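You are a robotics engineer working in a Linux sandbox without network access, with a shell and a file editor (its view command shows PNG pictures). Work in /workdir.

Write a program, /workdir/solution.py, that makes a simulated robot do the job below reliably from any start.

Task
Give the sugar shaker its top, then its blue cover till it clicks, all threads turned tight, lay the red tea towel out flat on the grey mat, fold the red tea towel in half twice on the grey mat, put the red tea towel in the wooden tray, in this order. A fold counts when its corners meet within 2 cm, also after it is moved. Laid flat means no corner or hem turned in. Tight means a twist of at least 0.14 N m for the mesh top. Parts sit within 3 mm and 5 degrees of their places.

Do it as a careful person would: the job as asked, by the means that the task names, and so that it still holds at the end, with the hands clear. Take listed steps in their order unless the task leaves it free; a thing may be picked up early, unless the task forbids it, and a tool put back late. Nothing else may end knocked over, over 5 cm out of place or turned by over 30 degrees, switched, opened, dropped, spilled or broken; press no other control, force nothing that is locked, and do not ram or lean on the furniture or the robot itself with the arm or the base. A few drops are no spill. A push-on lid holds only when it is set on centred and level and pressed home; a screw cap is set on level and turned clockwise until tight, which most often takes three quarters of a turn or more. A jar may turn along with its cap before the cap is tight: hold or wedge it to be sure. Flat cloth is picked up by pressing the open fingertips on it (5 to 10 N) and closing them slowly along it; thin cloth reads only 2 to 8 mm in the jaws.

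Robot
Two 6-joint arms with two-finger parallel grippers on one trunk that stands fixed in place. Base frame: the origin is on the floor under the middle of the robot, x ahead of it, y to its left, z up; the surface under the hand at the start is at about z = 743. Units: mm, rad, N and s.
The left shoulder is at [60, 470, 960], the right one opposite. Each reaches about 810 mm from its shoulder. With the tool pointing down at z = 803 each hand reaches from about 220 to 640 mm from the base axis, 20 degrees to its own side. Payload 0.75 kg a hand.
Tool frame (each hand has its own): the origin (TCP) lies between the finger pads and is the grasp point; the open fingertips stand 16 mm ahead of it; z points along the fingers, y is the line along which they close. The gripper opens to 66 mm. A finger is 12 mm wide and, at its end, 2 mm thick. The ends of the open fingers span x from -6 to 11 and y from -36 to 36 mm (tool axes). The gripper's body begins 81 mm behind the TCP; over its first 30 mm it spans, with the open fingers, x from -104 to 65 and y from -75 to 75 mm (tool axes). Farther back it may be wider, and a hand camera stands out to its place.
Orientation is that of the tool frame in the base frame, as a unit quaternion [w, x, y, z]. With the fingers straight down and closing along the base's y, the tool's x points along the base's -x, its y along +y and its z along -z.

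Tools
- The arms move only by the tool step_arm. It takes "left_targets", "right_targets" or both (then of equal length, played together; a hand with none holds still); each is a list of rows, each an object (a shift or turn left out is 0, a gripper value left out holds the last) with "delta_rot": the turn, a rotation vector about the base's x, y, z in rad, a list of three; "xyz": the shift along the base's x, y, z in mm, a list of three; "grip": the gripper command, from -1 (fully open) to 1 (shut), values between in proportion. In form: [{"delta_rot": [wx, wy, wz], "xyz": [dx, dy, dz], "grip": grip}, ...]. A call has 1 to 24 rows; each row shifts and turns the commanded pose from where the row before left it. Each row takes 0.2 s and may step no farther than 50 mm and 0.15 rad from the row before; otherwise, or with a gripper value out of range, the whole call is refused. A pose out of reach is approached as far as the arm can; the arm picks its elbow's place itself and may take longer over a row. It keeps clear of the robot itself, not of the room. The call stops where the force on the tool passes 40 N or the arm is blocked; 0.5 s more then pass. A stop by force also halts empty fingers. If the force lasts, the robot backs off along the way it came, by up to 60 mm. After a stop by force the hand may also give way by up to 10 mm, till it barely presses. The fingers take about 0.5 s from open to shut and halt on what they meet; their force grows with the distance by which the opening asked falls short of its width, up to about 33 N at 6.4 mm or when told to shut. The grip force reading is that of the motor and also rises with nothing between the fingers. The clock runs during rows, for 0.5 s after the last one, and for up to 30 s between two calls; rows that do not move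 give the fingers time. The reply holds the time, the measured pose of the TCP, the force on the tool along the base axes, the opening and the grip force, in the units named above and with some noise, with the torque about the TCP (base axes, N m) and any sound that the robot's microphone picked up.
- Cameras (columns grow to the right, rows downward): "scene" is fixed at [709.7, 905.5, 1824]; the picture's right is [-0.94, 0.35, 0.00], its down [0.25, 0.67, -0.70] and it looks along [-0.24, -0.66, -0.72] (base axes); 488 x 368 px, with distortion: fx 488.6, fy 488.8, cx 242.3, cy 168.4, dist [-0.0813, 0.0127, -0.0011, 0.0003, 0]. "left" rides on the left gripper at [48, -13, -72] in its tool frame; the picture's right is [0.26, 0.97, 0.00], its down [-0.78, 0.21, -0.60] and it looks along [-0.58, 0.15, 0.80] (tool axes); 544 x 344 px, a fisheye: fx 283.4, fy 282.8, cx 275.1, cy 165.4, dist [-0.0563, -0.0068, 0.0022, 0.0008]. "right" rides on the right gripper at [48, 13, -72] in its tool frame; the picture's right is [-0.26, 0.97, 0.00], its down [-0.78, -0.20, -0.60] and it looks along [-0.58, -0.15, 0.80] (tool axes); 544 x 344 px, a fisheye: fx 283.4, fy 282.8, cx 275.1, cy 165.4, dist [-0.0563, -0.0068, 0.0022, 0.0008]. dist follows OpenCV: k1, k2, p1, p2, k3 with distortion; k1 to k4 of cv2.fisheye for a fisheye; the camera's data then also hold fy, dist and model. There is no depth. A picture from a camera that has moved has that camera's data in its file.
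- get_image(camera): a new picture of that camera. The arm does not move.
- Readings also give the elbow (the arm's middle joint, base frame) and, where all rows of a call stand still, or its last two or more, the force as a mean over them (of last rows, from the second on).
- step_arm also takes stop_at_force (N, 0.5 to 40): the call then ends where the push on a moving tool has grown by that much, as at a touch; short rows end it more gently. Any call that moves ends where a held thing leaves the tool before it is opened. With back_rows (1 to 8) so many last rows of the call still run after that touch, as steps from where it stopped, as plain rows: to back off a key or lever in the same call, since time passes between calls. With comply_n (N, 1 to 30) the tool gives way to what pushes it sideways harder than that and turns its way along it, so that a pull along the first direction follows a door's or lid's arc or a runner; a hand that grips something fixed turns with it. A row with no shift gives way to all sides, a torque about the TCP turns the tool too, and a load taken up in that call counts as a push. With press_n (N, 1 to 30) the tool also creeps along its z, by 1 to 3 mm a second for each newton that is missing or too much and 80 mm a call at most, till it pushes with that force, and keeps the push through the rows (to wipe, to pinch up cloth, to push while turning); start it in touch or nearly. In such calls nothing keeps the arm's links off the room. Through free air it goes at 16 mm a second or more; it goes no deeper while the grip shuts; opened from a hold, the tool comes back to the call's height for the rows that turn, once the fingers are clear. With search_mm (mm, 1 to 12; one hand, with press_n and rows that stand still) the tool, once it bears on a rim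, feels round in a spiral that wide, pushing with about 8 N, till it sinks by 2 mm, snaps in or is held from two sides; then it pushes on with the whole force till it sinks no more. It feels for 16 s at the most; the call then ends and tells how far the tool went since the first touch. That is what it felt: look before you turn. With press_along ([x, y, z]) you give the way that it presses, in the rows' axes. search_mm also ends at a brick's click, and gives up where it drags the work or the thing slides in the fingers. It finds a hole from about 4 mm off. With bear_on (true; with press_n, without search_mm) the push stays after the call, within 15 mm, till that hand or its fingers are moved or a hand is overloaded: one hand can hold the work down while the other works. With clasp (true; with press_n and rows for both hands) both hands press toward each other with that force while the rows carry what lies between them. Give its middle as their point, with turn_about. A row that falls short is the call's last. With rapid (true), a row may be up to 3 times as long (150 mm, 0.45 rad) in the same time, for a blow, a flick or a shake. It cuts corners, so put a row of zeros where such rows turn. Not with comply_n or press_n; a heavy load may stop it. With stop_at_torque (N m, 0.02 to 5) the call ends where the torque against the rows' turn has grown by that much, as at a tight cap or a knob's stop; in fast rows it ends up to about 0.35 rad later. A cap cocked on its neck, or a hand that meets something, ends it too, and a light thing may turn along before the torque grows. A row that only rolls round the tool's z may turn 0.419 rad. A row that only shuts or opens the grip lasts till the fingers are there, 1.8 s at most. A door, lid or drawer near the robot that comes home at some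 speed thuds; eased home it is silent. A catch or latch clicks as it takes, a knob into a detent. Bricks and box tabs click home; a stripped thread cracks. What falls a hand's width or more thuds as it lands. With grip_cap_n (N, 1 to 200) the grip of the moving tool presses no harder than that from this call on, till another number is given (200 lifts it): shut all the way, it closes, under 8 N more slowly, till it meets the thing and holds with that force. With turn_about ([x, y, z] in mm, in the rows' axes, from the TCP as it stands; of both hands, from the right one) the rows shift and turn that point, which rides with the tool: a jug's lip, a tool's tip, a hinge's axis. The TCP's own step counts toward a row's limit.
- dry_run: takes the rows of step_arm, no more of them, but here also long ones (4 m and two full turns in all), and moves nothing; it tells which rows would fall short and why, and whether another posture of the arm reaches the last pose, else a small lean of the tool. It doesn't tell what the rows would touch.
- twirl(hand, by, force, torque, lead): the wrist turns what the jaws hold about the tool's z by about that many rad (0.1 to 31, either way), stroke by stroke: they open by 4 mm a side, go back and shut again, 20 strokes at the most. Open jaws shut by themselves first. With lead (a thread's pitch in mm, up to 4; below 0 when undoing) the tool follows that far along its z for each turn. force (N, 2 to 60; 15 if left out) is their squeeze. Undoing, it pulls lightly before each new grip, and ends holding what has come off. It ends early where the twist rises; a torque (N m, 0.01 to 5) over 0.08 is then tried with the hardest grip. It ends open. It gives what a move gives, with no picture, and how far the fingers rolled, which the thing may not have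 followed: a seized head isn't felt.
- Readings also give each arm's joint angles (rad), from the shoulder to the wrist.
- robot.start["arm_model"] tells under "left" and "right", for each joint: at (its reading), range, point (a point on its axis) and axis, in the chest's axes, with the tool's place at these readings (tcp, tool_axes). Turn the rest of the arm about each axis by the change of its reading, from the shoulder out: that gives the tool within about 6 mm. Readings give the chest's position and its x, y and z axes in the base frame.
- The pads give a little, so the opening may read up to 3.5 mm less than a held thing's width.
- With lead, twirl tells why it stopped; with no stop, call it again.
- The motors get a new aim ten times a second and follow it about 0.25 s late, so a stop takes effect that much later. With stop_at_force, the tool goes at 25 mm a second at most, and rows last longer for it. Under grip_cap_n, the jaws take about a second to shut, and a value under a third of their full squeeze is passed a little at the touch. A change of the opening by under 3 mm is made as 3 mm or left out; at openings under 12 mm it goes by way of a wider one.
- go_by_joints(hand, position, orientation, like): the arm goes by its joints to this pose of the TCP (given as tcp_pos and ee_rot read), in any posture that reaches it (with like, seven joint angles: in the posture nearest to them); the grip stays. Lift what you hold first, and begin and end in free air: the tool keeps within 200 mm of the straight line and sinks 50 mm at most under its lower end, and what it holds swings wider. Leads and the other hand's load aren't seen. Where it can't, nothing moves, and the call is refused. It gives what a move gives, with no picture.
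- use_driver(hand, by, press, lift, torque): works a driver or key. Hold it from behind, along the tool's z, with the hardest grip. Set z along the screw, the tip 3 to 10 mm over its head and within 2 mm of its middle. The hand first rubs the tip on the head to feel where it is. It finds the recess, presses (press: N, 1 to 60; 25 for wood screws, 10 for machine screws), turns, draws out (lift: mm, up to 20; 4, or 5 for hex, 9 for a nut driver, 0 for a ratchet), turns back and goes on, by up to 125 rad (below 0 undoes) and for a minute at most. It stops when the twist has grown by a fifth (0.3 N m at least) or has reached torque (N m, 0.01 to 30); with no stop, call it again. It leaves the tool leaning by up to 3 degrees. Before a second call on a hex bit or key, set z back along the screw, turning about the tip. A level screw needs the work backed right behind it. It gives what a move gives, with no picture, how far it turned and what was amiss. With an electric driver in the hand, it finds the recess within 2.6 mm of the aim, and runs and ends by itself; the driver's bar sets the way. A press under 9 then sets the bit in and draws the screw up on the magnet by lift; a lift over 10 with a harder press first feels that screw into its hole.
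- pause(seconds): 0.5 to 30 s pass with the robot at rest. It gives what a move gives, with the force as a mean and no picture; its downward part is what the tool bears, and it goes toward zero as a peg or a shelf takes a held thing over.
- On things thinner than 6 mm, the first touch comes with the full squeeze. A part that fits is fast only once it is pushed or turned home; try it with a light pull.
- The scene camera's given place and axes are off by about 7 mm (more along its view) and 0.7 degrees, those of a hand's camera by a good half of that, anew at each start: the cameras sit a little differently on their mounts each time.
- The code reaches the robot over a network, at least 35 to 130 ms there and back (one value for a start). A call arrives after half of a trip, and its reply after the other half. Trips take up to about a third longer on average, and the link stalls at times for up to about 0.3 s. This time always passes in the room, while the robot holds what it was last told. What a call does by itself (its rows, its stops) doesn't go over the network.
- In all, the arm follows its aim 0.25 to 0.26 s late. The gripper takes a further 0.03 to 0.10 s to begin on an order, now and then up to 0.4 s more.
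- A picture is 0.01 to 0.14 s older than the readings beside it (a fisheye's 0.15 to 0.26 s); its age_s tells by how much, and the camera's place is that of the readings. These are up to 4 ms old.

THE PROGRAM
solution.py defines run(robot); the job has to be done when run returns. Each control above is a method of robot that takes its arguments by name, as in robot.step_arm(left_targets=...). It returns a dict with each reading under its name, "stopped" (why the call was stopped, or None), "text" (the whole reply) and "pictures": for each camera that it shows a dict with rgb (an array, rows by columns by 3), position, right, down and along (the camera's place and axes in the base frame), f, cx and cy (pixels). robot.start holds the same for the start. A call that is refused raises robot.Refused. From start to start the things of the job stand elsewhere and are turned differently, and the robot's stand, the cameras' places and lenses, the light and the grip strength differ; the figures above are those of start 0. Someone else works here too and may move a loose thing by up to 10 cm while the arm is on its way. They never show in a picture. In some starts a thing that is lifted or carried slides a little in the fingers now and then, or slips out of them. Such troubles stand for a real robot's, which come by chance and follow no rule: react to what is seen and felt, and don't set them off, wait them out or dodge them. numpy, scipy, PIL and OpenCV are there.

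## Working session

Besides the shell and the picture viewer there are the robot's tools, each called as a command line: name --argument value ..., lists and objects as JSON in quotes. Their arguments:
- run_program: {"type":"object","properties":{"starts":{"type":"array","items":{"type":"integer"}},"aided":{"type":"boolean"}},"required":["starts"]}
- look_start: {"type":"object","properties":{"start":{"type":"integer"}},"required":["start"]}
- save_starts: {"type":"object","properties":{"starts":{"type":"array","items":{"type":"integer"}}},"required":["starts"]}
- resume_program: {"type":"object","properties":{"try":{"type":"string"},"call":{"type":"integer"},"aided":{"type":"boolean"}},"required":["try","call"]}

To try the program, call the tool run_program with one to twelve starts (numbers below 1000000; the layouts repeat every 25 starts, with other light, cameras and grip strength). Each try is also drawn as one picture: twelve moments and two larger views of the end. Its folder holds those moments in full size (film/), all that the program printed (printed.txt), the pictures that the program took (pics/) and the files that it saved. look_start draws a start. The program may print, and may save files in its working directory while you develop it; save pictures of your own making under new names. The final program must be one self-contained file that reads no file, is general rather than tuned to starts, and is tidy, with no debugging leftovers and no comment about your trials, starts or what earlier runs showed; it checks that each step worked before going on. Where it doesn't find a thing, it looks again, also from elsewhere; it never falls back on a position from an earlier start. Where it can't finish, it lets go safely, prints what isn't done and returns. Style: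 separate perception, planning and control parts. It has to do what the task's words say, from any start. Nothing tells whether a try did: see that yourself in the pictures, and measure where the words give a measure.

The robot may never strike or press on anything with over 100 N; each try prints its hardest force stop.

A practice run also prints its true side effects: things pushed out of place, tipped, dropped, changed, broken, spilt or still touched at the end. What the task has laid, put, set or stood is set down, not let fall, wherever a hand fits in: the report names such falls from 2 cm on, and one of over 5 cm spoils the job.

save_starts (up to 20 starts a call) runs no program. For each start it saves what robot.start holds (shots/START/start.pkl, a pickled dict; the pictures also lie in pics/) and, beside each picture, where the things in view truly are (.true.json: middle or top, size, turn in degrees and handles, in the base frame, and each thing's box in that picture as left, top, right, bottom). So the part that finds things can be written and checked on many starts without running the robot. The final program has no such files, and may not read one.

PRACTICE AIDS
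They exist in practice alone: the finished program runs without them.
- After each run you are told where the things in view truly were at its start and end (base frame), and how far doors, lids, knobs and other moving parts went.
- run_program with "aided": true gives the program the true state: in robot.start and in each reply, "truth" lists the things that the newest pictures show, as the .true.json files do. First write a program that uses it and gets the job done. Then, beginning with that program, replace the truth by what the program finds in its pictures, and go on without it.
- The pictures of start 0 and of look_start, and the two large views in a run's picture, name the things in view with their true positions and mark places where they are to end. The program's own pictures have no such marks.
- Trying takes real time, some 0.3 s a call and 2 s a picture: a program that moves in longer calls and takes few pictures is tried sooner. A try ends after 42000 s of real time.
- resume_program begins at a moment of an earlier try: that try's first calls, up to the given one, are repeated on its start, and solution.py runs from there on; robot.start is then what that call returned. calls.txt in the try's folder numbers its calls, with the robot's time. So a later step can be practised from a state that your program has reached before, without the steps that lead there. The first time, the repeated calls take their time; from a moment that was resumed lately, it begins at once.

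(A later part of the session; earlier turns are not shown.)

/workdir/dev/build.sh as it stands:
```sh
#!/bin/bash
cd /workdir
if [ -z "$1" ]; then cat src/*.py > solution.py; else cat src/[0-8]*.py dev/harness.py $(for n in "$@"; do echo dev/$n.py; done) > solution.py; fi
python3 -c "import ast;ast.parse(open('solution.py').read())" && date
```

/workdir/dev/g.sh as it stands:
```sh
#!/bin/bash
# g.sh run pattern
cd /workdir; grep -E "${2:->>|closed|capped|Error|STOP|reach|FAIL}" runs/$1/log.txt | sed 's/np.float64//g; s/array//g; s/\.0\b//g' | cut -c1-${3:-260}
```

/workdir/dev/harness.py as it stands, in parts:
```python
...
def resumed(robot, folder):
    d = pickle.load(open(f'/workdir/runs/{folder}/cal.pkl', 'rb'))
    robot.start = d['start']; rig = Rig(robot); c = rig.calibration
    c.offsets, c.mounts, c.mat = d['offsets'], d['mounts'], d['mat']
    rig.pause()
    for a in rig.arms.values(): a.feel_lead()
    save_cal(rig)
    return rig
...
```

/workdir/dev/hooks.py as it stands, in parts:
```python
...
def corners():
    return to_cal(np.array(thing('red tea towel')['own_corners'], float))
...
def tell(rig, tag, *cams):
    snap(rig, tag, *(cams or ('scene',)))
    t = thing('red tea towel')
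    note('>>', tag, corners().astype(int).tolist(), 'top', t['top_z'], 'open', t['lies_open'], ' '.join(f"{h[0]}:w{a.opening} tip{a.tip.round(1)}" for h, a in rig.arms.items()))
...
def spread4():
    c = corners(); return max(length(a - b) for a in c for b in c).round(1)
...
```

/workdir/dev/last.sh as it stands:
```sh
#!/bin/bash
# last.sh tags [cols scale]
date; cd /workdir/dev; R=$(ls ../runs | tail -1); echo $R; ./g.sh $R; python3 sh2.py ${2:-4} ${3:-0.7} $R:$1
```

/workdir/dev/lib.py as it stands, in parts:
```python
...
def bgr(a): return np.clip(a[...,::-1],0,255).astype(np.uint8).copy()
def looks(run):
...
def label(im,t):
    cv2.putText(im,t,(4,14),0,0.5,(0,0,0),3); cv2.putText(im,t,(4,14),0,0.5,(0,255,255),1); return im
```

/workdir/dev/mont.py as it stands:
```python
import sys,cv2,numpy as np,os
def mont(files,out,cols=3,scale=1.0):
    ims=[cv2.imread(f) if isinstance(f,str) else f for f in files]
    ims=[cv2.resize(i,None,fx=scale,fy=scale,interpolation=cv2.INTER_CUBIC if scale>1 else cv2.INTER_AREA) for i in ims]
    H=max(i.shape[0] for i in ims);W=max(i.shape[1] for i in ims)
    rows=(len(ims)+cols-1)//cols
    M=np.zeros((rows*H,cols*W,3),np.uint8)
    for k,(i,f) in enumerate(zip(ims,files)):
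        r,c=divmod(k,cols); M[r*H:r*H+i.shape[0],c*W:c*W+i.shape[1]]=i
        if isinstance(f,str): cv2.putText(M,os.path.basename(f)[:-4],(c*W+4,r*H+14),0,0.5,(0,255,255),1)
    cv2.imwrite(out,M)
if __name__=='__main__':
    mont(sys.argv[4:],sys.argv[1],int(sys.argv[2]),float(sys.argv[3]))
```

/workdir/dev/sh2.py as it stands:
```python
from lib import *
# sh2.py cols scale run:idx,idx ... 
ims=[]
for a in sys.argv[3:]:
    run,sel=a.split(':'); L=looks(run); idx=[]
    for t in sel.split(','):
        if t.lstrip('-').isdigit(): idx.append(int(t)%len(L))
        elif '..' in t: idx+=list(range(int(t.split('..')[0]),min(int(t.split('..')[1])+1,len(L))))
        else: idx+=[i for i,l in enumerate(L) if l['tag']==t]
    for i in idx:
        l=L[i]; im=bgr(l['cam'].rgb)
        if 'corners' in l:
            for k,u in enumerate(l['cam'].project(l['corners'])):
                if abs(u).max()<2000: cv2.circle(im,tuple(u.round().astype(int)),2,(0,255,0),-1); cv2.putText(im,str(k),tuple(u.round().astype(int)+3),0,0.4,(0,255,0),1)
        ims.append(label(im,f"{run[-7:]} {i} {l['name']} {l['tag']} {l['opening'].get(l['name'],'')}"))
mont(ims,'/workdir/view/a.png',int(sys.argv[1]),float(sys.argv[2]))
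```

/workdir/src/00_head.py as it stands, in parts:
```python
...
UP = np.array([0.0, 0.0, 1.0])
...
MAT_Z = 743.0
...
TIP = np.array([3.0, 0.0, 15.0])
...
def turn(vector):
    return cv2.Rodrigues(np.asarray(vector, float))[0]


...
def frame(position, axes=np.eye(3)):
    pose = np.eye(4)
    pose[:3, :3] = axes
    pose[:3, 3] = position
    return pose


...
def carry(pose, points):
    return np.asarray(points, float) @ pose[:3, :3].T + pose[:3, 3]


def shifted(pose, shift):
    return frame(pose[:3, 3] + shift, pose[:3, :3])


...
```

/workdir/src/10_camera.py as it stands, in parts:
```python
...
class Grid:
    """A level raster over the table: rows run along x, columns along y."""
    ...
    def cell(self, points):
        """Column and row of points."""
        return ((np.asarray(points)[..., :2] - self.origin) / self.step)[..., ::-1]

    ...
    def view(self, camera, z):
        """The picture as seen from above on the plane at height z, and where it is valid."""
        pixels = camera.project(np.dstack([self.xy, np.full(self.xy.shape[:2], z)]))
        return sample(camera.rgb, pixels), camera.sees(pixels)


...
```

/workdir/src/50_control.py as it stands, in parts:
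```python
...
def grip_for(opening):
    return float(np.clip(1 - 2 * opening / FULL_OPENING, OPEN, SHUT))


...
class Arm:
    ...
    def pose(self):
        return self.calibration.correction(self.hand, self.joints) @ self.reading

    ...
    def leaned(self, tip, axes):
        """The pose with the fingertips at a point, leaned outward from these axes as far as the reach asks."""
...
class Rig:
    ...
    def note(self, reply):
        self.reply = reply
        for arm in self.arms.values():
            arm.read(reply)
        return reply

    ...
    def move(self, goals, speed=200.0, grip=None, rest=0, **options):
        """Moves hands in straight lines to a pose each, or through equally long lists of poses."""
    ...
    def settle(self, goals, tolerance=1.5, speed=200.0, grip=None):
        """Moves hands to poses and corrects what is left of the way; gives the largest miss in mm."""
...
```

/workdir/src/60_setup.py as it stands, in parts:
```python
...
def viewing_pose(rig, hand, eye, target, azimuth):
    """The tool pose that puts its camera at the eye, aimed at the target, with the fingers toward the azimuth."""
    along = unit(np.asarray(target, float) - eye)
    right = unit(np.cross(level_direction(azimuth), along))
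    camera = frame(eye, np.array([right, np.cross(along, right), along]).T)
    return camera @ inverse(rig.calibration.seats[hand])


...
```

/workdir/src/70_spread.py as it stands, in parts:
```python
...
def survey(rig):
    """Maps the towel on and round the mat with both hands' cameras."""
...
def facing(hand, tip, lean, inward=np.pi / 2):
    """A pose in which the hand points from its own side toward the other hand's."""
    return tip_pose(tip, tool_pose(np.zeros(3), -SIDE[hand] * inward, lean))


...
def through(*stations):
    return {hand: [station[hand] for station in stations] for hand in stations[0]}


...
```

```bash
cd /workdir; dev/last.sh ridge,top,placed,survey 5 0.6
```

```text
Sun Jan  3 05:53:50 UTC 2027
020_start1
[2 285s] >> start [[442, 248, 747], [437, 250, 744], [444, -164, 750], [440, -163, 757]] top 757 open 0.51 l:w65.6 tip[292.2 211.3 929. ] r:w66 tip[ 292.1 -116.1  929.6]
[3 289s]    . step_arm  [14, 14] 3.8s l p[498.5, 117.5, 875.3] F[-9.6, 5.3, 5.3] M[-0.01, -0.2, 0.07] w61.6 g0.1 r p[334.7, 31.4, 799.1] F[-6.4, -12.7, 0.5] M[0.18, -0.03, -0.01] w62 g0 left hand out of reach, approached as far as the arm can: row 14 (row 14: 
[8 300s] closed 3.6 3.6 29.9
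[11 301s] >> ridge [[434, 243, 747], [430, 245, 744], [432, -150, 750], [429, -149, 757]] top 762 open 0.48 l:w61.6 tip[500.2 134.2 869.2] r:w3.6 tip[331.9  43.7 746.6]
[11 301s] >> pairs ([4, -2, 3], [-3, 1, 7])
[14 303s] >> ridge [[434, 238, 747], [430, 240, 744], [429, -129, 750], [427, -128, 757]] top 813 open 0.44 l:w61.6 tip[500.2 134.2 869.2] r:w3.6 tip[337.4  54.1 797.5]
[14 303s] >> pairs ([4, -2, 3], [-2, 1, 7])
[17 305s] >> ridge [[434, 238, 747], [430, 241, 744], [429, -129, 750], [426, -128, 757]] top 778 open 0.45 l:w61.6 tip[500.2 134.2 869.2] r:w3.6 tip[333.4  45.7 759.5]
[21 307s] >> ridge [[434, 238, 747], [430, 241, 744], [429, -129, 750], [426, -128, 757]] top 780 open 0.45 l:w61.6 tip[500.2 134.2 869.2] r:w50.4 tip[331.5  42.8 753.3]
[21 307s] >> pairs ([4, -3, 3], [-3, 1, 7])
[25 311s] >> ridge [[434, 238, 747], [430, 241, 744], [429, -129, 750], [426, -128, 757]] top 780 open 0.45 l:w61.6 tip[500.2 134.2 869.2] r:w50.4 tip[373.8  43.7 752.2]
[26 312s] closed 4.4 29.5
[29 313s] >> ridge [[433, 223, 747], [429, 225, 744], [427, -126, 749], [424, -121, 757]] top 781 open 0.42 l:w61.6 tip[500.2 134.2 869.2] r:w4.4 tip[373.9  44.1 752.2]
[29 313s] >> pairs ([4, -2, 3], [-3, 5, 8])
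[31 316s] >> top [[447, 146, 745], [443, 148, 744], [431, -51, 750], [426, -43, 758]] top 893 open 0.25 l:w61.6 tip[500.2 134.2 869.2] r:w3.2 tip[371.1  42.2 864.7]
[34 318s] >> top [[456, 56, 811], [449, 46, 803], [429, 30, 801], [419, 22, 814]] top 1013 open 0.08 l:w61.6 tip[500.3 134.2 869.2] r:w3.2 tip[373.7  44.3 984.4]
[34 318s] >> spread 50.4
[40 328s] >> placed [[443, 71, 746], [444, 57, 745], [425, 55, 744], [403, 13, 744]] top 786 open 0.25 l:w61.6 tip[494.6 331.8 871.2] r:w3.2 tip[373.3 -97.4 756.5]
[40 328s] >> spread 70.2
[46 335s] >> end [[444, 71, 746], [443, 58, 744], [425, 55, 744], [403, 13, 744]] top 776 open 0.25 l:w65.6 tip[290.8 209.2 930.2] r:w66 tip[ 290.5 -115.   929.7]
[46 335s] >> spread 70.8
```

View /workdir/view/a.png

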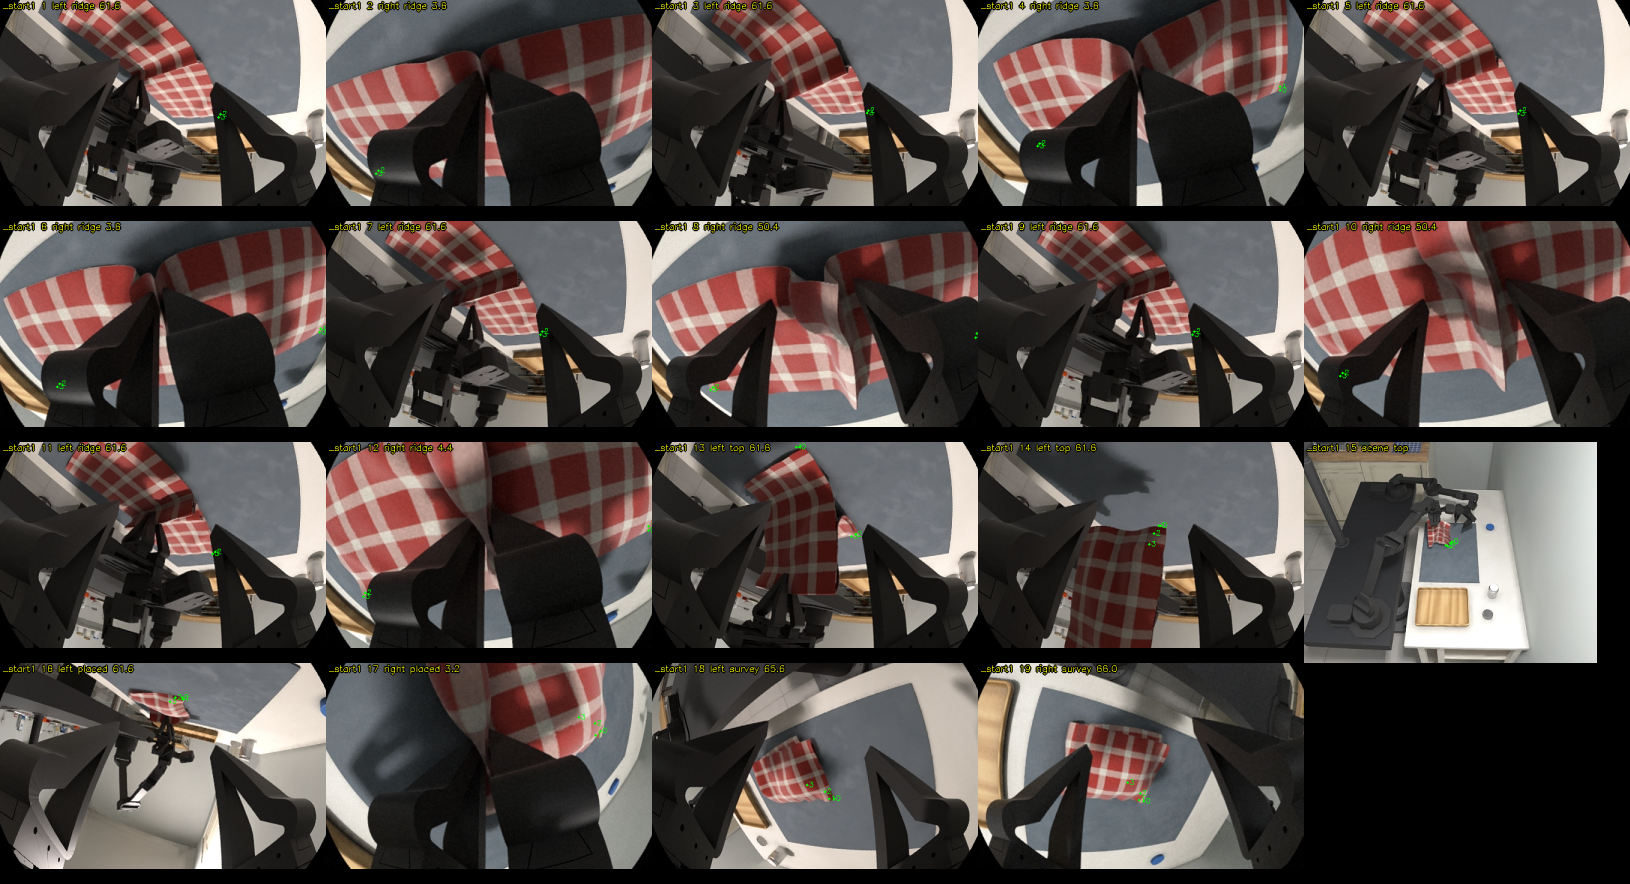

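```bash
cd /workdir/dev; cat lib.py; python3 sh2.py 3 1.0 020_start1:13,14,17,18,19,10
```

```text
import glob,os
_src=''.join(open(f).read() for f in sorted(glob.glob('/workdir/src/[0-8]*.py')))
exec(compile(_src,'lib','exec'))
import pickle,json,time,sys
from mont import mont
np.set_printoptions(precision=2,suppress=True,linewidth=200)
def bgr(a): return np.clip(a[...,::-1],0,255).astype(np.uint8).copy()
def looks(run):
    L=pickle.load(open(f'/workdir/runs/{run}/looks.pkl','rb'))
    for l in L:
        c=Camera.__new__(Camera); c.__dict__.update(l['cam']); c.rgb=c.rgb.astype(np.float32); c.clear=c.clear.astype(np.float32); l['cam']=c
        l['T']={t['name']:t for t in l['truth'] or []}
        if 'red tea towel' in l['T'] and 'grey mat' in l['T']:
            m=l['T']['grey mat']; true=frame(m['top'],turn(np.radians(m['yaw']+90)*UP)); l['to_cal']=mat_frame(l['mat'])@inverse(true)
            l['corners']=carry(l['to_cal'],np.array(l['T']['red tea towel']['own_corners']))
    return L
def label(im,t):
    cv2.putText(im,t,(4,14),0,0.5,(0,0,0),3); cv2.putText(im,t,(4,14),0,0.5,(0,255,255),1); return im
```

View /workdir/view/a.png

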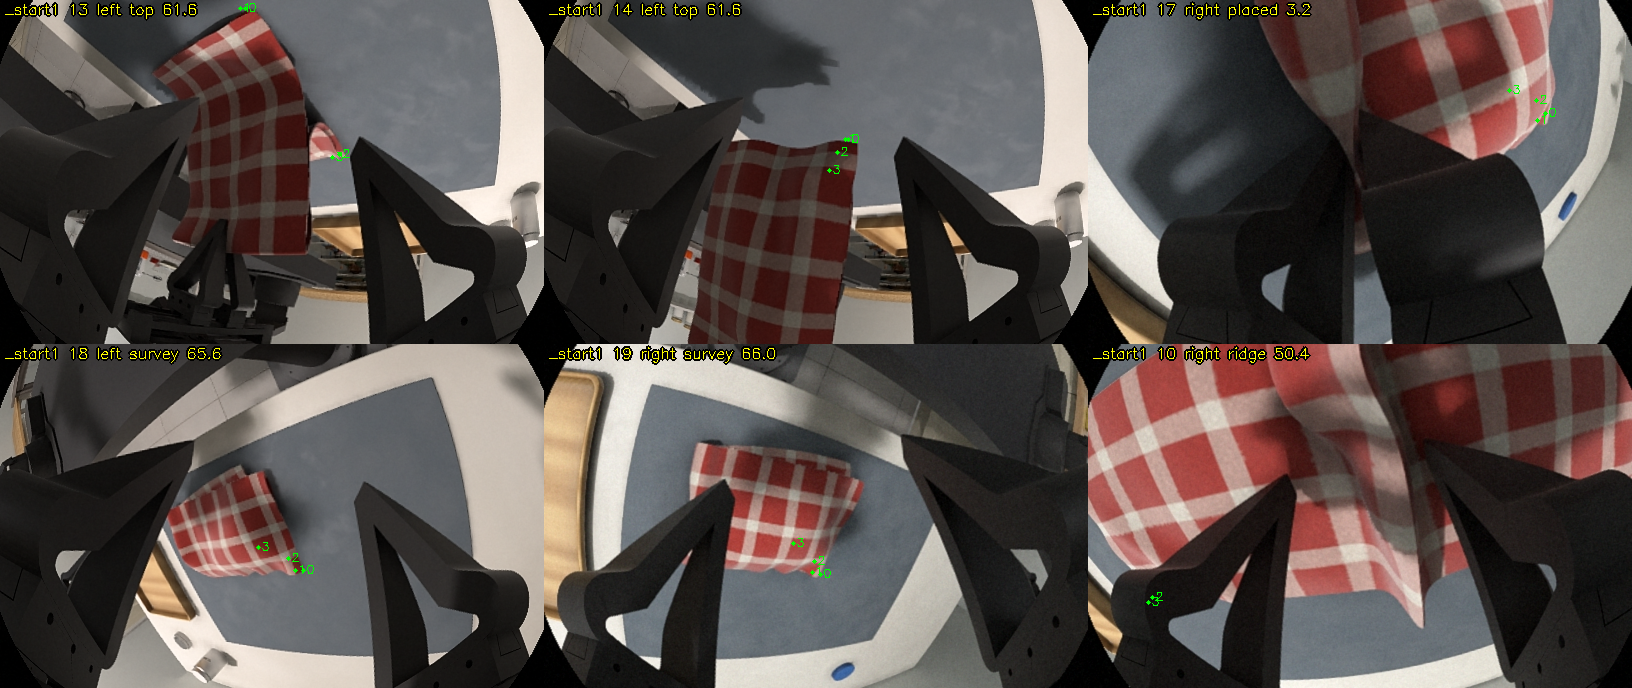

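```bash
cd /workdir; for r in 009_start0 009_start1 009_start2 009_start3 009_start4 009_start5 009_start6 009_start7; do echo $r; grep -E "SURVEY" runs/$r/log.txt | cut -c1-200; done; for r in 014_start1 013_start1; do dev/g.sh $r ">>" 170; done; python3 - <<'E'
import json
d=json.load(open('/workdir/shots/1/pics/000_scene.true.json'))
d=d if isinstance(d,list) else d.get('things',d)
for t in d: 
    if 'red' in t['name']: print(t)
E
```

```text
009_start0
[82 122s] SURVEY 66680.0 [233.6 449.7] 127.3 hems 0  own [[546, 56, 744], [321, 157, 744], [522, -159, 744], [342, -291, 752]] top 778.0 open 0.53
[133 207s] SURVEY 66760.0 [236.6 440.7] 117.1 hems 1  own [[534, 12, 744], [299, 164, 757], [520, -121, 744], [340, -277, 744]] top 778.0 open 0.56
[155 250s] SURVEY 43788.0 [403.3 178.3] 107.8 hems 0  own [[423, 79, 745], [540, 106, 783], [478, 118, 749], [283, -88, 745]] top 798.0 open 0.33
[206 336s] SURVEY 68276.0 [245.1 465.9] 137.1 hems 0  own [[543, 55, 745], [329, 175, 751], [506, -149, 744], [323, -293, 744]] top 774.0 open 0.59
009_start1
[76 108s] SURVEY 68772.0 [443.6 251.5] 131.2 hems 3  own [[544, 124, 744], [324, 266, 744], [480, -64, 745], [325, -178, 744]] top 777.0 open 0.58
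[99 153s] SURVEY 104056.0 [279.7 430. ] 38.8 hems 5  own [[551, 211, 744], [274, 217, 744], [317, -161, 747], [548, -119, 744]] top 777.0 open 0.8
[119 197s] SURVEY 105080.0 [277.5 433.9] 33.4 hems 5  own [[535, 219, 744], [258, 208, 743], [301, -163, 744], [548, -114, 745]] top 775.0 open 0.81
[142 246s] SURVEY 118628.0 [437.  294.6] 24.4 hems 8  own [[579, 237, 747], [314, 237, 744], [288, -159, 744], [569, -173, 755]] top 757.0 open 0.97
009_start2
[76 114s] SURVEY 67816.0 [448.5 255.5] 113.9 hems 6  own [[469, 54, 752], [332, 145, 744], [529, -154, 746], [284, -287, 744]] top 780.0 open 0.58
[98 156s] SURVEY 108112.0 [288.5 421.2] 37.2 hems 4  own [[312, 141, 744], [559, 90, 745], [588, -257, 744], [343, -253, 744]] top 765.0 open 0.87
[120 202s] SURVEY 71508.0 [441.1 234.1] 101.3 hems 0  own [[505, 260, 741], [566, 206, 741], [524, -94, 744], [417, 168, 744]] top 809.0 open 0.41
[171 285s] SURVEY 59752.0 [211.2 442.3] 128.1 hems 0  own [[308, 171, 747], [479, 50, 744], [347, -262, 754], [454, -135, 750]] top 780.0 open 0.49
009_start3
[94 132s] SURVEY 61748.0 [450.1 227.6] 127.2 hems 0  own [[523, -23, 744], [316, 167, 751], [484, -158, 766], [310, -278, 744]] top 777.0 open 0.5
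[150 218s] SURVEY 26864.0 [200.8 188.1] 64.3 hems 0  own [[406, 40, 750], [365, -65, 758], [447, -21, 755], [475, 19, 766]] top 826.0 open 0.15
[202 305s] SURVEY 64996.0 [245.6 438. ] 129.0 hems 0  own [[370, -259, 744], [420, -163, 744], [312, 160, 781], [537, 50, 750]] top 781.0 open 0.55
[221 340s] SURVEY 66472.0 [254.  436.2] 134.3 hems 0  own [[370, -259, 744], [420, -163, 744], [297, 160, 758], [537, 50, 751]] top 777.0 open 0.56
009_start4
[77 113s] SURVEY 67224.0 [253.9 457.3] 143.4 hems 3  own [[541, 22, 756], [323, 166, 744], [525, -117, 745], [309, -292, 758]] top 777.0 open 0.56
[102 168s] SURVEY 102020.0 [291.1 411.3] 49.7 hems 3  own [[549, 110, 744], [266, 122, 744], [339, -284, 744], [530, -242, 745]] top 777.0 open 0.84
[124 210s] SURVEY 116548.0 [428.8 290.1] 24.4 hems 5  own [[571, 127, 744], [293, 145, 744], [262, -246, 744], [523, -263, 744]] top 753.0 open 0.97
[145 252s] SURVEY 115888.0 [426.1 291.3] 25.0 hems 7  own [[582, 124, 744], [305, 140, 744], [268, -249, 744], [524, -266, 744]] top 757.0 open 0.96
009_start5
[77 114s] SURVEY 27868.0 [316.8 148. ] 75.2 hems 0  own [[417, -46, 744], [382, 95, 744], [420, -82, 749], [338, -128, 744]] top 804.0 open 0.2
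[99 156s] SURVEY 27868.0 [310.7 148. ] 77.9 hems 0  own [[417, -46, 744], [382, 95, 744], [420, -82, 749], [338, -128, 744]] top 803.0 open 0.2
[120 194s] SURVEY 27860.0 [308.1 147.7] 78.9 hems 0  own [[417, -46, 744], [382, 95, 744], [420, -82, 749], [338, -128, 744]] top 802.0 open 0.2
[142 235s] SURVEY 27676.0 [305.1 148.5] 77.0 hems 0  own [[417, -46, 744], [382, 96, 744], [420, -82, 749], [338, -128, 744]] top 802.0 open 0.2
009_start6
[76 115s] SURVEY 66724.0 [226.9 456.2] 109.4 hems 0  own [[500, 38, 749], [306, 162, 744], [500, -151, 762], [309, -295, 744]] top 777.0 open 0.54
[127 194s] SURVEY 72800.0 [417.7 285.3] 147.2 hems 4  own [[451, -189, 744], [345, -285, 744], [549, 27, 744], [301, 166, 745]] top 773.0 open 0.62
[148 234s] SURVEY 28708.0 [286.6 173.9] 88.4 hems 0  own [[379, -83, 744], [401, -8, 744], [395, 184, 743], [361, 73, 744]] top 817.0 open 0.26
[201 321s] SURVEY 66112.0 [255.4 436.1] 131.2 hems 3  own [[512, 41, 746], [342, 149, 753], [550, -107, 749], [327, -278, 747]] top 781.0 open 0.57
009_start7
[76 111s] SURVEY 62464.0 [229.  451.9] 111.7 hems 0  own [[444, 46, 744], [295, 178, 744], [527, -114, 746], [306, -280, 755]] top 779.0 open 0.52
[89 133s] SURVEY 62216.0 [229.2 453.7] 112.2 hems 0  own [[444, 46, 744], [295, 178, 744], [527, -114, 746], [306, -280, 755]] top 779.0 open 0.52
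[102 155s] SURVEY 62296.0 [229.2 453.7] 112.6 hems 0  own [[444, 46, 744], [295, 178, 744], [527, -114, 746], [306, -280, 755]] top 779.0 open 0.52
[115 178s] SURVEY 62336.0 [229.2 453.7] 111.8 hems 0  own [[444, 46, 744], [295, 178, 744], [527, -114, 746], [306, -280, 755]] top 779.0 open 0.52
[2 247s] >> start [[576, 247, 747], [311, 241, 744], [292, -154, 744], [574, -163, 755]] top 757 open 0.97 l:w65.6 tip[292.6 210.8 930.2] r:w66 tip[ 293.  -116.6  930.6]
[13 267s] >> pinched [[560, 249, 746], [327, 247, 744], [316, -162, 744], [555, -160, 755]] top 761 open 0.89 l:w2.4 tip[439.3 228.5 745. ] r:w2.4 tip[ 438.5 -143.9  745.
[17 270s] >> top [[498, 246, 765], [490, 245, 768], [487, -161, 760], [502, -159, 766]] top 906 open 0.11 l:w2.4 tip[493.7 231.7 890.2] r:w2.4 tip[ 491.1 -149.1  887. ]
[21 275s] >> placed [[442, 248, 746], [437, 250, 744], [444, -164, 750], [440, -163, 757]] top 765 open 0.5 l:w2.4 tip[319.4 228.1 750.1] r:w2.4 tip[ 319.4 -144.7  749.1]
[25 278s] >> opened [[442, 248, 747], [437, 250, 744], [444, -164, 750], [440, -163, 757]] top 760 open 0.51 l:w14.4 tip[318.6 227.2 750.3] r:w14.4 tip[ 319.2 -144.9  748
[28 280s] >> lifted [[442, 248, 747], [437, 250, 744], [444, -164, 750], [440, -163, 757]] top 757 open 0.51 l:w14.4 tip[291.8 231.1 815.9] r:w14.4 tip[ 292.9 -145.2  817
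[32 284s] >> end [[442, 248, 747], [437, 250, 744], [444, -164, 750], [440, -163, 757]] top 757 open 0.51 l:w65.6 tip[292.1 211.5 929. ] r:w66 tip[ 292.2 -116.1  929.7]
[32 284s] >> GAPS [([ 5., -2.,  3.]), ([-3.,  1.,  7.])]
[2 247s] >> start [[576, 247, 747], [311, 241, 744], [292, -154, 744], [574, -163, 755]] top 757 open 0.97 l:w65.6 tip[292.6 210.8 930.2] r:w66 tip[ 293.  -116.6  930.6]
[13 262s] >> pinched [[580, 212, 744], [312, 246, 744], [299, -160, 744], [581, -126, 744]] top 761 open 0.92 l:w2.4 tip[569.8 197.6 745.1] r:w2.4 tip[ 567.1 -111.8  746.
[16 265s] >> top [[452, 215, 826], [308, 245, 744], [281, -155, 744], [444, -126, 827]] top 857 open 0.52 l:w2.4 tip[434.4 204.7 835.9] r:w2.4 tip[ 425.5 -119.6  838.8]
[22 270s] >> placed [[346, 225, 763], [308, 246, 744], [280, -154, 744], [329, -134, 783]] top 799 open 0.39 l:w3.2 tip[325.  214.7 763.2] r:w2.8 tip[ 311.6 -118.8  780.3
[26 272s] >> opened [[353, 224, 760], [303, 254, 744], [280, -156, 744], [337, -145, 750]] top 764 open 0.39 l:w14 tip[327.7 253.7 751. ] r:w14 tip[ 320.3 -151.   768.4]
[29 275s] >> lifted [[354, 226, 760], [300, 254, 744], [280, -154, 744], [337, -142, 750]] top 764 open 0.4 l:w14 tip[329.1 257.3 819.9] r:w14 tip[ 319.9 -155.3  835.8]
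[33 279s] >> end [[354, 226, 760], [300, 254, 744], [280, -154, 744], [337, -142, 750]] top 764 open 0.4 l:w66 tip[290.4 209.1 930.2] r:w65.6 tip[ 293.8 -114.6  932.6]
[33 279s] >> GAPS [([ 55., -28.,  16.]), ([57., 12.,  6.])]
{'name': 'red tea towel', 'centre': [428.0, 441.0, 762.0], 'corners': [[376.0, 346.0, 752.0], [496.0, 342.0, 770.0], [521.0, 543.0, 760.0], [427.0, 558.0, 741.0]], 'top_z': 804.0, 'own_corners': [[390.0, 416.0, 742.0], [424.0, 328.0, 741.0], [496.0, 342.0, 770.0], [512.0, 543.0, 741.0]], 'lies_open': 0.26, 'box': [226, 88, 266, 127]}
```

```bash
cd /workdir; tail -22 runs/020_start1/calls.txt | cut -c1-150; python3 - <<'E'
import pickle,numpy as np
d=pickle.load(open('/workdir/runs/009_start1/cal.pkl','rb'))
print(d['start']['arm_model']['right']['range'])
E
```

```text
199 310.8 s get_image
200 312.2 s step_arm
201 313.4 s pause
202 313.5 s get_image
203 313.6 s get_image
204 315.8 s step_arm
205 316.0 s get_image
206 318.4 s step_arm
207 318.6 s get_image
208 318.7 s get_image
209 320.7 s step_arm
210 325.7 s step_arm
211 327.1 s step_arm
212 328.3 s step_arm
213 328.4 s get_image
214 328.5 s get_image
215 329.5 s step_arm
216 331.5 s step_arm
217 335.2 s step_arm
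218 335.2 s get_image
219 335.4 s get_image
220 335.6 s get_image
[[-3.05433, 3.05433], [-1.81514, 1.22173], [0.0, 0.0], [0.03491, 3.10669], [-3.05433, 3.05433], [-1.8326, 2.19911], [-3.05433, 3.05433]]
```

```bash
cd /workdir; cat >> dev/hooks.py <<'E'
def finger_pose(point, axes, opening):
    s = -np.sign(axes[2, 1]) or 1.0
    return frame(np.asarray(point, float) - axes[:3, :3] @ (TIP + [0, s * opening / 2, 0]), axes[:3, :3])
def cs(): return corners().astype(int).tolist()
E
cat > dev/g3.py <<'E'
def experiment(robot):
    rig = resumed(robot, '009_start1'); note('variant', V)
    X, Y = np.eye(3)[:2]; arms = rig.arms; h = 'right'; arm = arms[h]
    a = arm.tip; ax = arm.pose[:3, :3]
    def st(y, z, tilt=0.0):
        return {h: arm.leaned([a[0], y, MAT_Z + z], frame(a, turn(X * tilt) @ ax))}
    rig.move({'left': facing('left', [560, 330, 900], 1.0, 1.9)})
    y0 = 130.0; L = 184.0
    rig.move(through(st(y0 - 30, 235), st(y0, 215)), speed=100.0, rest=3); tell(rig, 'lay')
    path = [st(y0 - np.sqrt(L * L - z * z) - d, z, t) for z, d, t in ((183, 0, 0), (170, 8, 0.1), (150, 16, 0.2), (120, 22, 0.3), (80, 28, 0.5), (45, 34, 0.7))]
    rig.move(through(*path[:3]), speed=80.0); tell(rig, 'lay')
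    rig.move(through(*path[3:]), speed=80.0); tell(rig, 'lay')
    rig.settle(st(y0 - L - 36, 10, 0.8), speed=80.0, tolerance=3.0); tell(rig, 'placed', 'left', 'right'); note('>> spread', spread4())
    p = arm.pose; low = carry(p, TIP + [0, -np.sign(p[2, 1]) * arm.opening / 2, 0])
    q = finger_pose(low, p, 24.0)
    rig.move({h: q}, grip=grip_for(24), speed=40.0, rest=2); tell(rig, 'placed', 'left', 'right')
    rig.move({h: [shifted(q, -40 * Y + 5 * UP), shifted(q, -40 * Y + 80 * UP)]}, speed=80.0, rest=2); tell(rig, 'placed', 'left', 'right')
    survey(rig); tell(rig, 'end'); note('>> spread', spread4())
E
dev/build.sh hooks g3
```

```text
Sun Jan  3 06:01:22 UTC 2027
```

resume_program --try "020_start1" --call 208 --aided true

```text
start 1: the program ran to its end; ended at 348 s after 27 calls; force stops 2, the hardest at 48 N; side effects: none; picture: runs/021_start1/film.png
truly, at the start (base frame, mm): shaker can middle [684.0, -273.0, 781.0], turned -67.0 degrees; mesh top middle [651.0, -395.0, 750.0], turned -125.0 degrees; blue cover middle [712.0, 243.0, 746.0], turned -71.0 degrees; red tea towel middle [428.0, 441.0, 762.0], its own corners [[390.0, 416.0, 742.0], [424.0, 328.0, 741.0], [496.0, 342.0, 770.0], [512.0, 543.0, 741.0]], 26% lying open; grey mat top [443.0, 40.0, 743.0], turned -90.0 degrees; linen tray top [411.0, -356.0, 745.0], turned -89.0 degrees; tea towel middle [68.0, 1048.0, 913.0], its own corners [[-46.0, 881.0, 911.0], [-41.0, 883.0, 913.0], [-43.0, 890.0, 914.0], [-42.0, 894.0, 916.0]], 26% lying open; wooden tray middle [411.0, -356.0, 752.0], turned -89.0 degrees
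truly, at the end (base frame, mm): shaker can middle [684.0, -273.0, 781.0], turned -67.0 degrees; mesh top middle [651.0, -395.0, 750.0], turned -125.0 degrees; blue cover middle [712.0, 243.0, 746.0], turned -71.0 degrees; red tea towel middle [376.0, -26.0, 755.0], its own corners [[458.0, 68.0, 747.0], [454.0, 72.0, 744.0], [432.0, 62.0, 744.0], [410.0, 25.0, 744.0]], 24% lying open; grey mat top [443.0, 40.0, 743.0], turned -90.0 degrees; linen tray top [412.0, -361.0, 745.0], turned -89.0 degrees; wooden tray middle [412.0, -361.0, 752.0], turned -89.0 degrees
```

```bash
cd /workdir; dev/last.sh placed,survey 4 0.75
```

```text
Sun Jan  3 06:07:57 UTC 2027
021_start1
[4 324s] >> lay [[455, 136, 793], [445, 129, 784], [418, 118, 778], [408, 114, 791]] top 991 open 0.09 l:w61.6 tip[556.5 329.6 879.4] r:w3.2 tip[370.1 127.4 962.1]
[7 328s] >> lay [[464, 83, 745], [459, 83, 744], [434, 76, 744], [409, 39, 744]] top 917 open 0.16 l:w61.6 tip[556.5 329.7 879.4] r:w3.2 tip[375.4   8.1 890.9]
[10 332s] >> lay [[461, 77, 747], [457, 80, 744], [433, 69, 744], [410, 33, 744]] top 809 open 0.23 l:w61.6 tip[556.5 329.7 879.4] r:w3.2 tip[375.1 -80.8 792.2]
[12 335s]    . step_arm  [4] 8.7s r p[378.4, -102.9, 780.3] F[0.2, 0.8, 5] M[-0.77, 0.25, 0.01] w3.2 g30.2 stops so far: 1, the hardest at 48 N stopped in row 2 (right hand): the force on the tool passed its limit at 48 N (the readings are from after the stop)
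[14 337s]    . step_arm  [4] 10.3s r p[378.9, -102.6, 780.1] F[1.4, 0, 3.1] M[-0.58, 0.19, -0.02] w3.2 g29.9 stops so far: 2, the hardest at 48 N stopped in row 2 (right hand): the force on the tool passed its limit at 43 N (the readings are from after the sto
[17 338s] >> placed [[458, 76, 747], [454, 79, 744], [432, 69, 744], [411, 31, 744]] top 782 open 0.24 l:w61.6 tip[556.5 329.7 879.5] r:w3.2 tip[377.9 -88.8 766.5]
[17 338s] >> spread 65.2
[20 340s] >> placed [[458, 75, 747], [454, 79, 744], [432, 69, 744], [411, 31, 744]] top 787 open 0.24 l:w61.6 tip[556.5 329.7 879.5] r:w24 tip[375.7 -85.5 771. ]
[23 343s] >> placed [[458, 75, 747], [454, 79, 744], [432, 69, 744], [411, 31, 744]] top 786 open 0.24 l:w61.6 tip[556.5 329.7 879.5] r:w24 tip[ 379.5 -125.   855.9]
[27 347s] >> end [[458, 75, 747], [454, 79, 744], [432, 69, 744], [411, 31, 744]] top 786 open 0.24 l:w65.6 tip[290.4 208.5 918.6] r:w66 tip[ 289.7 -113.   933.7]
[27 347s] >> spread 64.5
```

View /workdir/view/a.png

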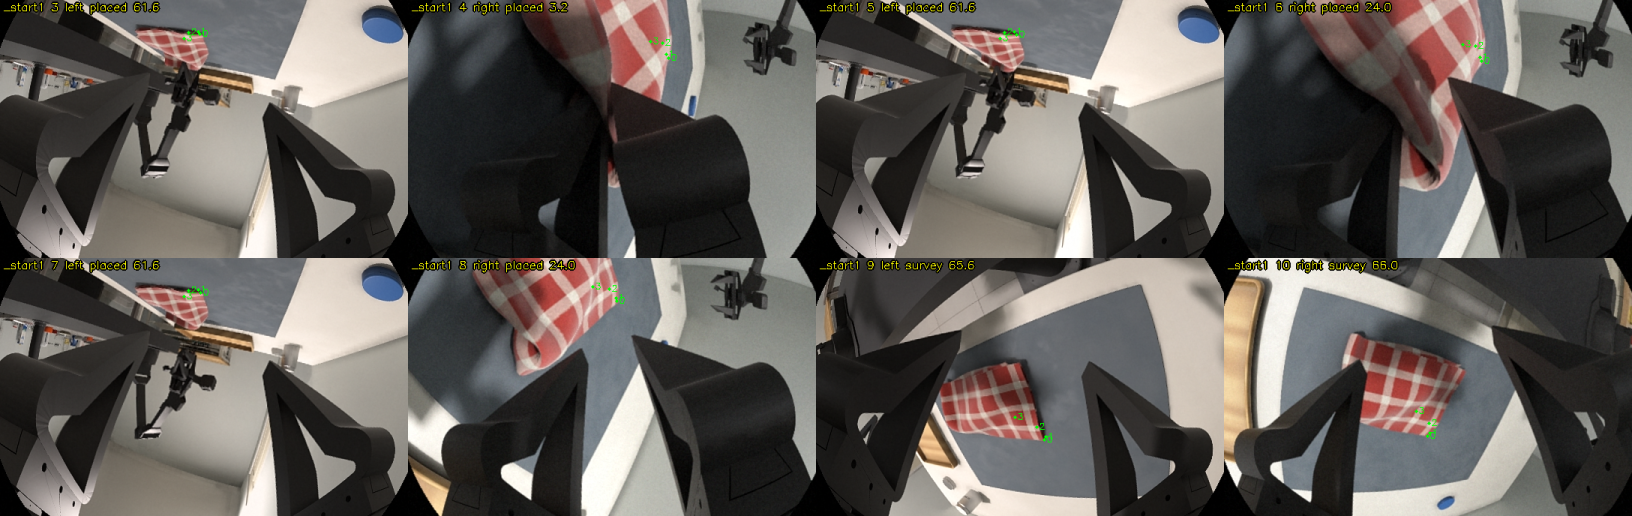

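```bash
cd /workdir; cat > dev/g4.py <<'E'
def experiment(robot):
    rig = resumed(robot, '009_start1'); note('variant', V)
    X, Y = np.eye(3)[:2]; arms = rig.arms; h = 'right'; arm = arms[h]
    a = arm.tip; ax = turn(np.pi / 2 * UP) @ arm.pose[:3, :3]
    y = -60.0
    def st(x, z, tilt=0.0):
        return {h: arm.leaned([x, y, MAT_Z + z], frame(a, turn(Y * tilt) @ ax))}
    watch = viewing_pose(rig, 'left', np.array([330, 250, 900.]), np.array([330, y, 830.]), -1.6)
    rig.move({'left': watch})
    rig.move(st(215, 230), speed=120.0, rest=3); tell(rig, 'lay', 'left', 'scene')
    rig.move(st(215, 60), speed=120.0, rest=3); tell(rig, 'lay', 'left', 'scene')
    rig.move(st(350, 60, 0.3), speed=80.0); tell(rig, 'lay', 'left')
    rig.move(st(420, 50, 0.4), speed=80.0); tell(rig, 'lay', 'left')
    rig.move(st(480, 30, 0.5), speed=80.0); tell(rig, 'lay', 'left')
    rig.settle(st(510, 10, 0.5), speed=80.0, tolerance=3.0); tell(rig, 'placed', 'left', 'right'); note('>> spread', spread4())
    p = arm.pose; low = carry(p, TIP + [0, -np.sign(p[2, 1]) * arm.opening / 2, 0])
    q = finger_pose(low, p, 24.0)
    rig.move({h: q}, grip=grip_for(24), speed=40.0, rest=2)
    rig.move({h: [shifted(q, 30 * X + 5 * UP), shifted(q, 20 * X + 80 * UP)]}, speed=80.0, rest=2); tell(rig, 'placed', 'left', 'right')
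    survey(rig); tell(rig, 'end'); note('>> spread', spread4())
E
dev/build.sh hooks g4
```

```text
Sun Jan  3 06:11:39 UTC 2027
```

resume_program --try "020_start1" --call 208 --aided true

```text
start 1: the program ran to its end; ended at 351 s after 30 calls; force stops 0; side effects: none; picture: runs/022_start1/film.png
truly, at the start (base frame, mm): shaker can middle [684.0, -273.0, 781.0], turned -67.0 degrees; mesh top middle [651.0, -395.0, 750.0], turned -125.0 degrees; blue cover middle [712.0, 243.0, 746.0], turned -71.0 degrees; red tea towel middle [428.0, 441.0, 762.0], its own corners [[390.0, 416.0, 742.0], [424.0, 328.0, 741.0], [496.0, 342.0, 770.0], [512.0, 543.0, 741.0]], 26% lying open; grey mat top [443.0, 40.0, 743.0], turned -90.0 degrees; linen tray top [411.0, -356.0, 745.0], turned -89.0 degrees; tea towel middle [68.0, 1048.0, 913.0], its own corners [[-46.0, 881.0, 911.0], [-41.0, 883.0, 913.0], [-43.0, 890.0, 914.0], [-42.0, 894.0, 916.0]], 26% lying open; wooden tray middle [411.0, -356.0, 752.0], turned -89.0 degrees
truly, at the end (base frame, mm): shaker can middle [684.0, -273.0, 781.0], turned -67.0 degrees; mesh top middle [651.0, -395.0, 750.0], turned -125.0 degrees; blue cover middle [712.0, 243.0, 746.0], turned -71.0 degrees; red tea towel middle [440.0, -44.0, 747.0], its own corners [[358.0, 45.0, 747.0], [351.0, 43.0, 744.0], [347.0, 28.0, 744.0], [357.0, 29.0, 744.0]], 27% lying open; grey mat top [443.0, 40.0, 743.0], turned -90.0 degrees; linen tray top [411.0, -356.0, 745.0], turned -89.0 degrees; wooden tray middle [411.0, -356.0, 752.0], turned -89.0 degrees
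```

```bash
cd /workdir; dev/last.sh lay,placed,survey 4 0.75
```

```text
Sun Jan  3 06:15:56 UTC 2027
022_start1
[5 326s] >> lay [[201, 26, 807], [209, 18, 798], [234, -5, 794], [241, -15, 807]] top 1006 open 0.08 l:w61.6 tip[331.5 157.6 846.1] r:w3.2 tip[212.2 -60.3 978.4]
[8 329s] >> lay [[196, 26, 633], [205, 16, 624], [225, 3, 623], [238, -8, 639]] top 832 open 0.08 l:w61.6 tip[331.5 157.6 846.1] r:w3.2 tip[215.1 -60.4 804.4]
[11 332s] >> lay [[198, 20, 735], [195, 13, 728], [214, 0, 713], [220, 2, 718]] top 827 open 0.23 l:w61.6 tip[331.4 157.6 846.1] r:w3.2 tip[351.7 -62.8 802.5]
[14 335s] >> lay [[267, 33, 747], [262, 28, 744], [260, 12, 744], [271, 16, 744]] top 825 open 0.24 l:w61.6 tip[331.4 157.6 846.1] r:w3.2 tip[420.3 -60.3 793.4]
[17 338s] >> lay [[326, 42, 746], [320, 37, 744], [318, 22, 744], [328, 25, 744]] top 827 open 0.23 l:w61.6 tip[331.4 157.6 846.1] r:w3.2 tip[479.1 -59.1 773.3]
[22 342s] >> placed [[355, 47, 745], [350, 43, 744], [347, 28, 744], [358, 30, 744]] top 822 open 0.22 l:w61.6 tip[331.4 157.6 846.1] r:w3.2 tip[511.4 -58.9 754.9]
[22 342s] >> spread 21
[26 346s] >> placed [[358, 50, 747], [351, 48, 744], [348, 33, 744], [358, 34, 744]] top 764 open 0.27 l:w61.6 tip[331.4 157.6 846.2] r:w24 tip[516.3 -62.3 824.4]
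[30 351s] >> end [[358, 50, 747], [351, 48, 744], [348, 33, 744], [358, 34, 744]] top 764 open 0.27 l:w65.6 tip[290.6 210.4 930.1] r:w66 tip[ 285.1 -114.4  927.3]
[30 351s] >> spread 20.5
```

View /workdir/view/a.png

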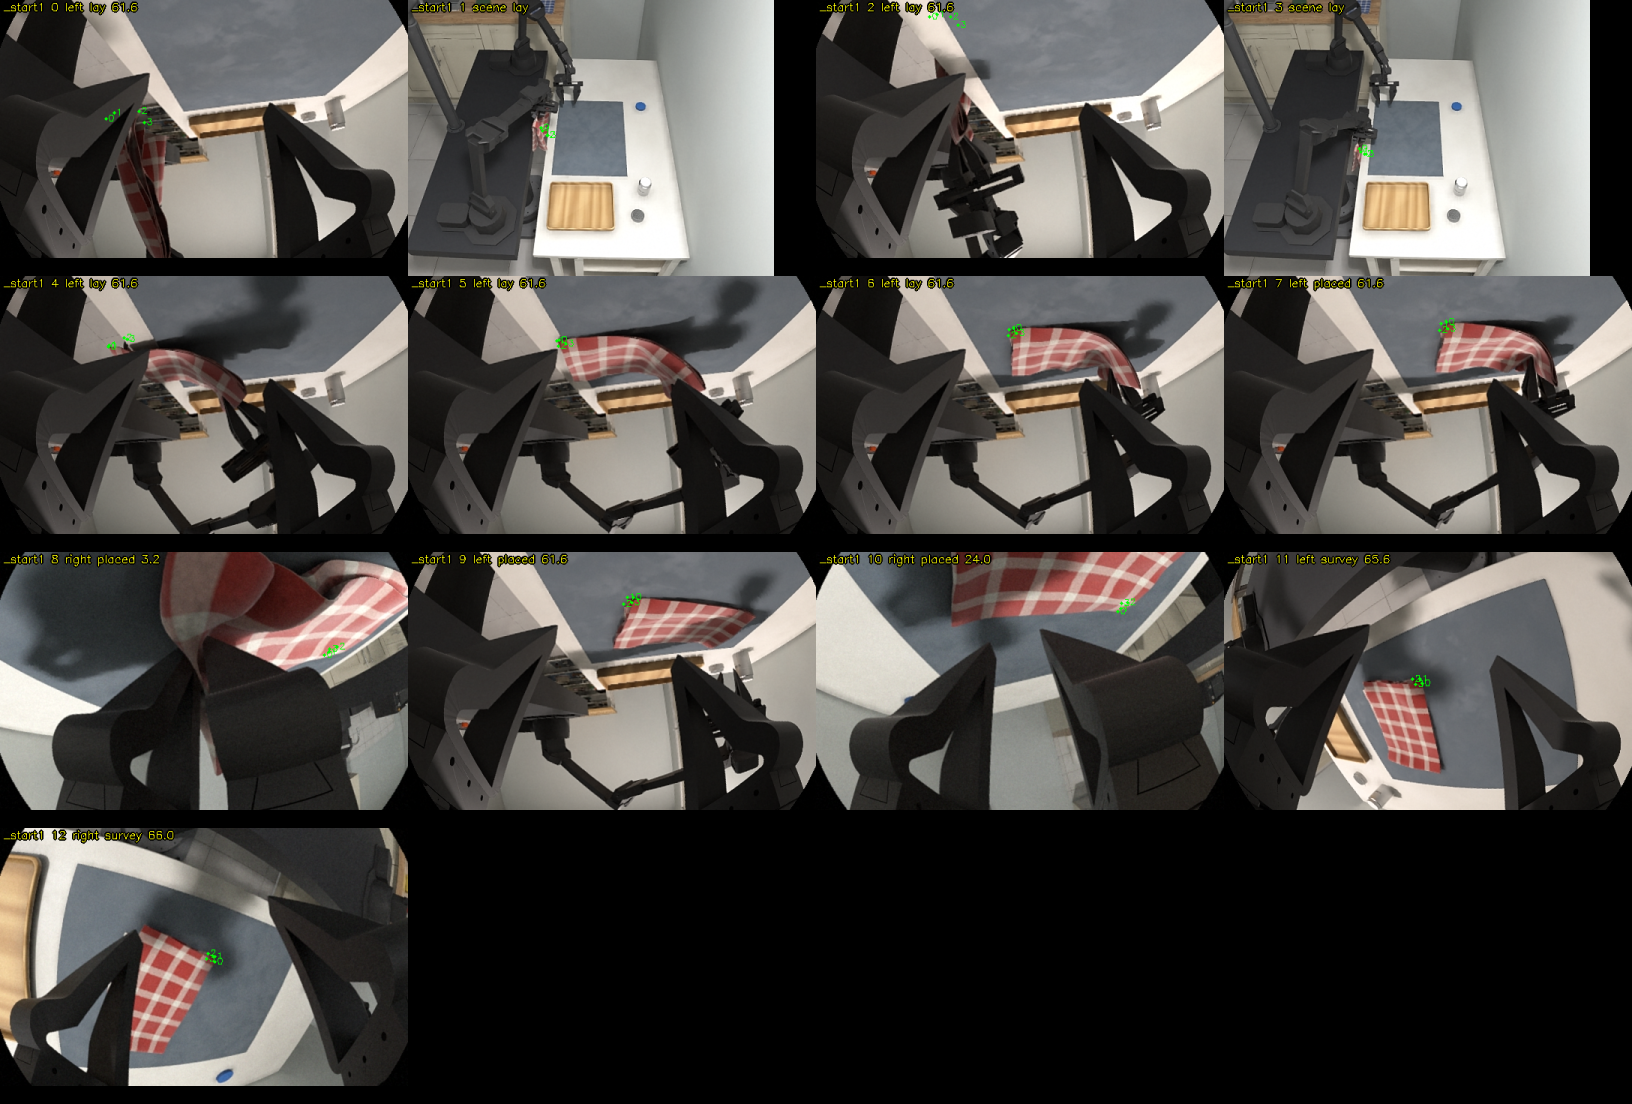

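```bash
cd /workdir/dev; cat > z.py <<'E'
from lib import *
# z.py cols  run:idx:x0,y0,w,h:scale | run:idx:top:x0,x1,y0,y1:z
ims=[]
for a in sys.argv[2:]:
    p=a.split(':'); L=looks(p[0]); l=L[int(p[1])]
    if p[2]=='top':
        g=Grid(list(map(float,p[3].split(','))),0.6); im=bgr(g.view(l['cam'],float(p[4]))[0])
        for k,u in enumerate(g.cell(l['corners']) if 'corners' in l else []): cv2.circle(im,tuple(u.round().astype(int)),3,(0,255,0),-1); cv2.putText(im,str(k),tuple(u.round().astype(int)+3),0,0.5,(0,255,0),1)
    else:
        x,y,w,h=map(int,p[2].split(',')); im=cv2.resize(bgr(l['cam'].rgb*1.3)[y:y+h,x:x+w],None,fx=float(p[3]),fy=float(p[3]),interpolation=cv2.INTER_CUBIC)
    ims.append(label(im,a))
mont(ims,'/workdir/view/a.png',int(sys.argv[1]),1.0)
E
python3 z.py 3 020_start1:8:120,40,300,290:1.7 020_start1:10:120,0,300,290:1.7 020_start1:13:110,0,260,290:1.7 022_start1:12:top:300,600,-160,130:752 022_start1:10:top:300,600,-160,130:754 022_start1:8:160,0,384,290:1.4
```

```text
(no output)
```

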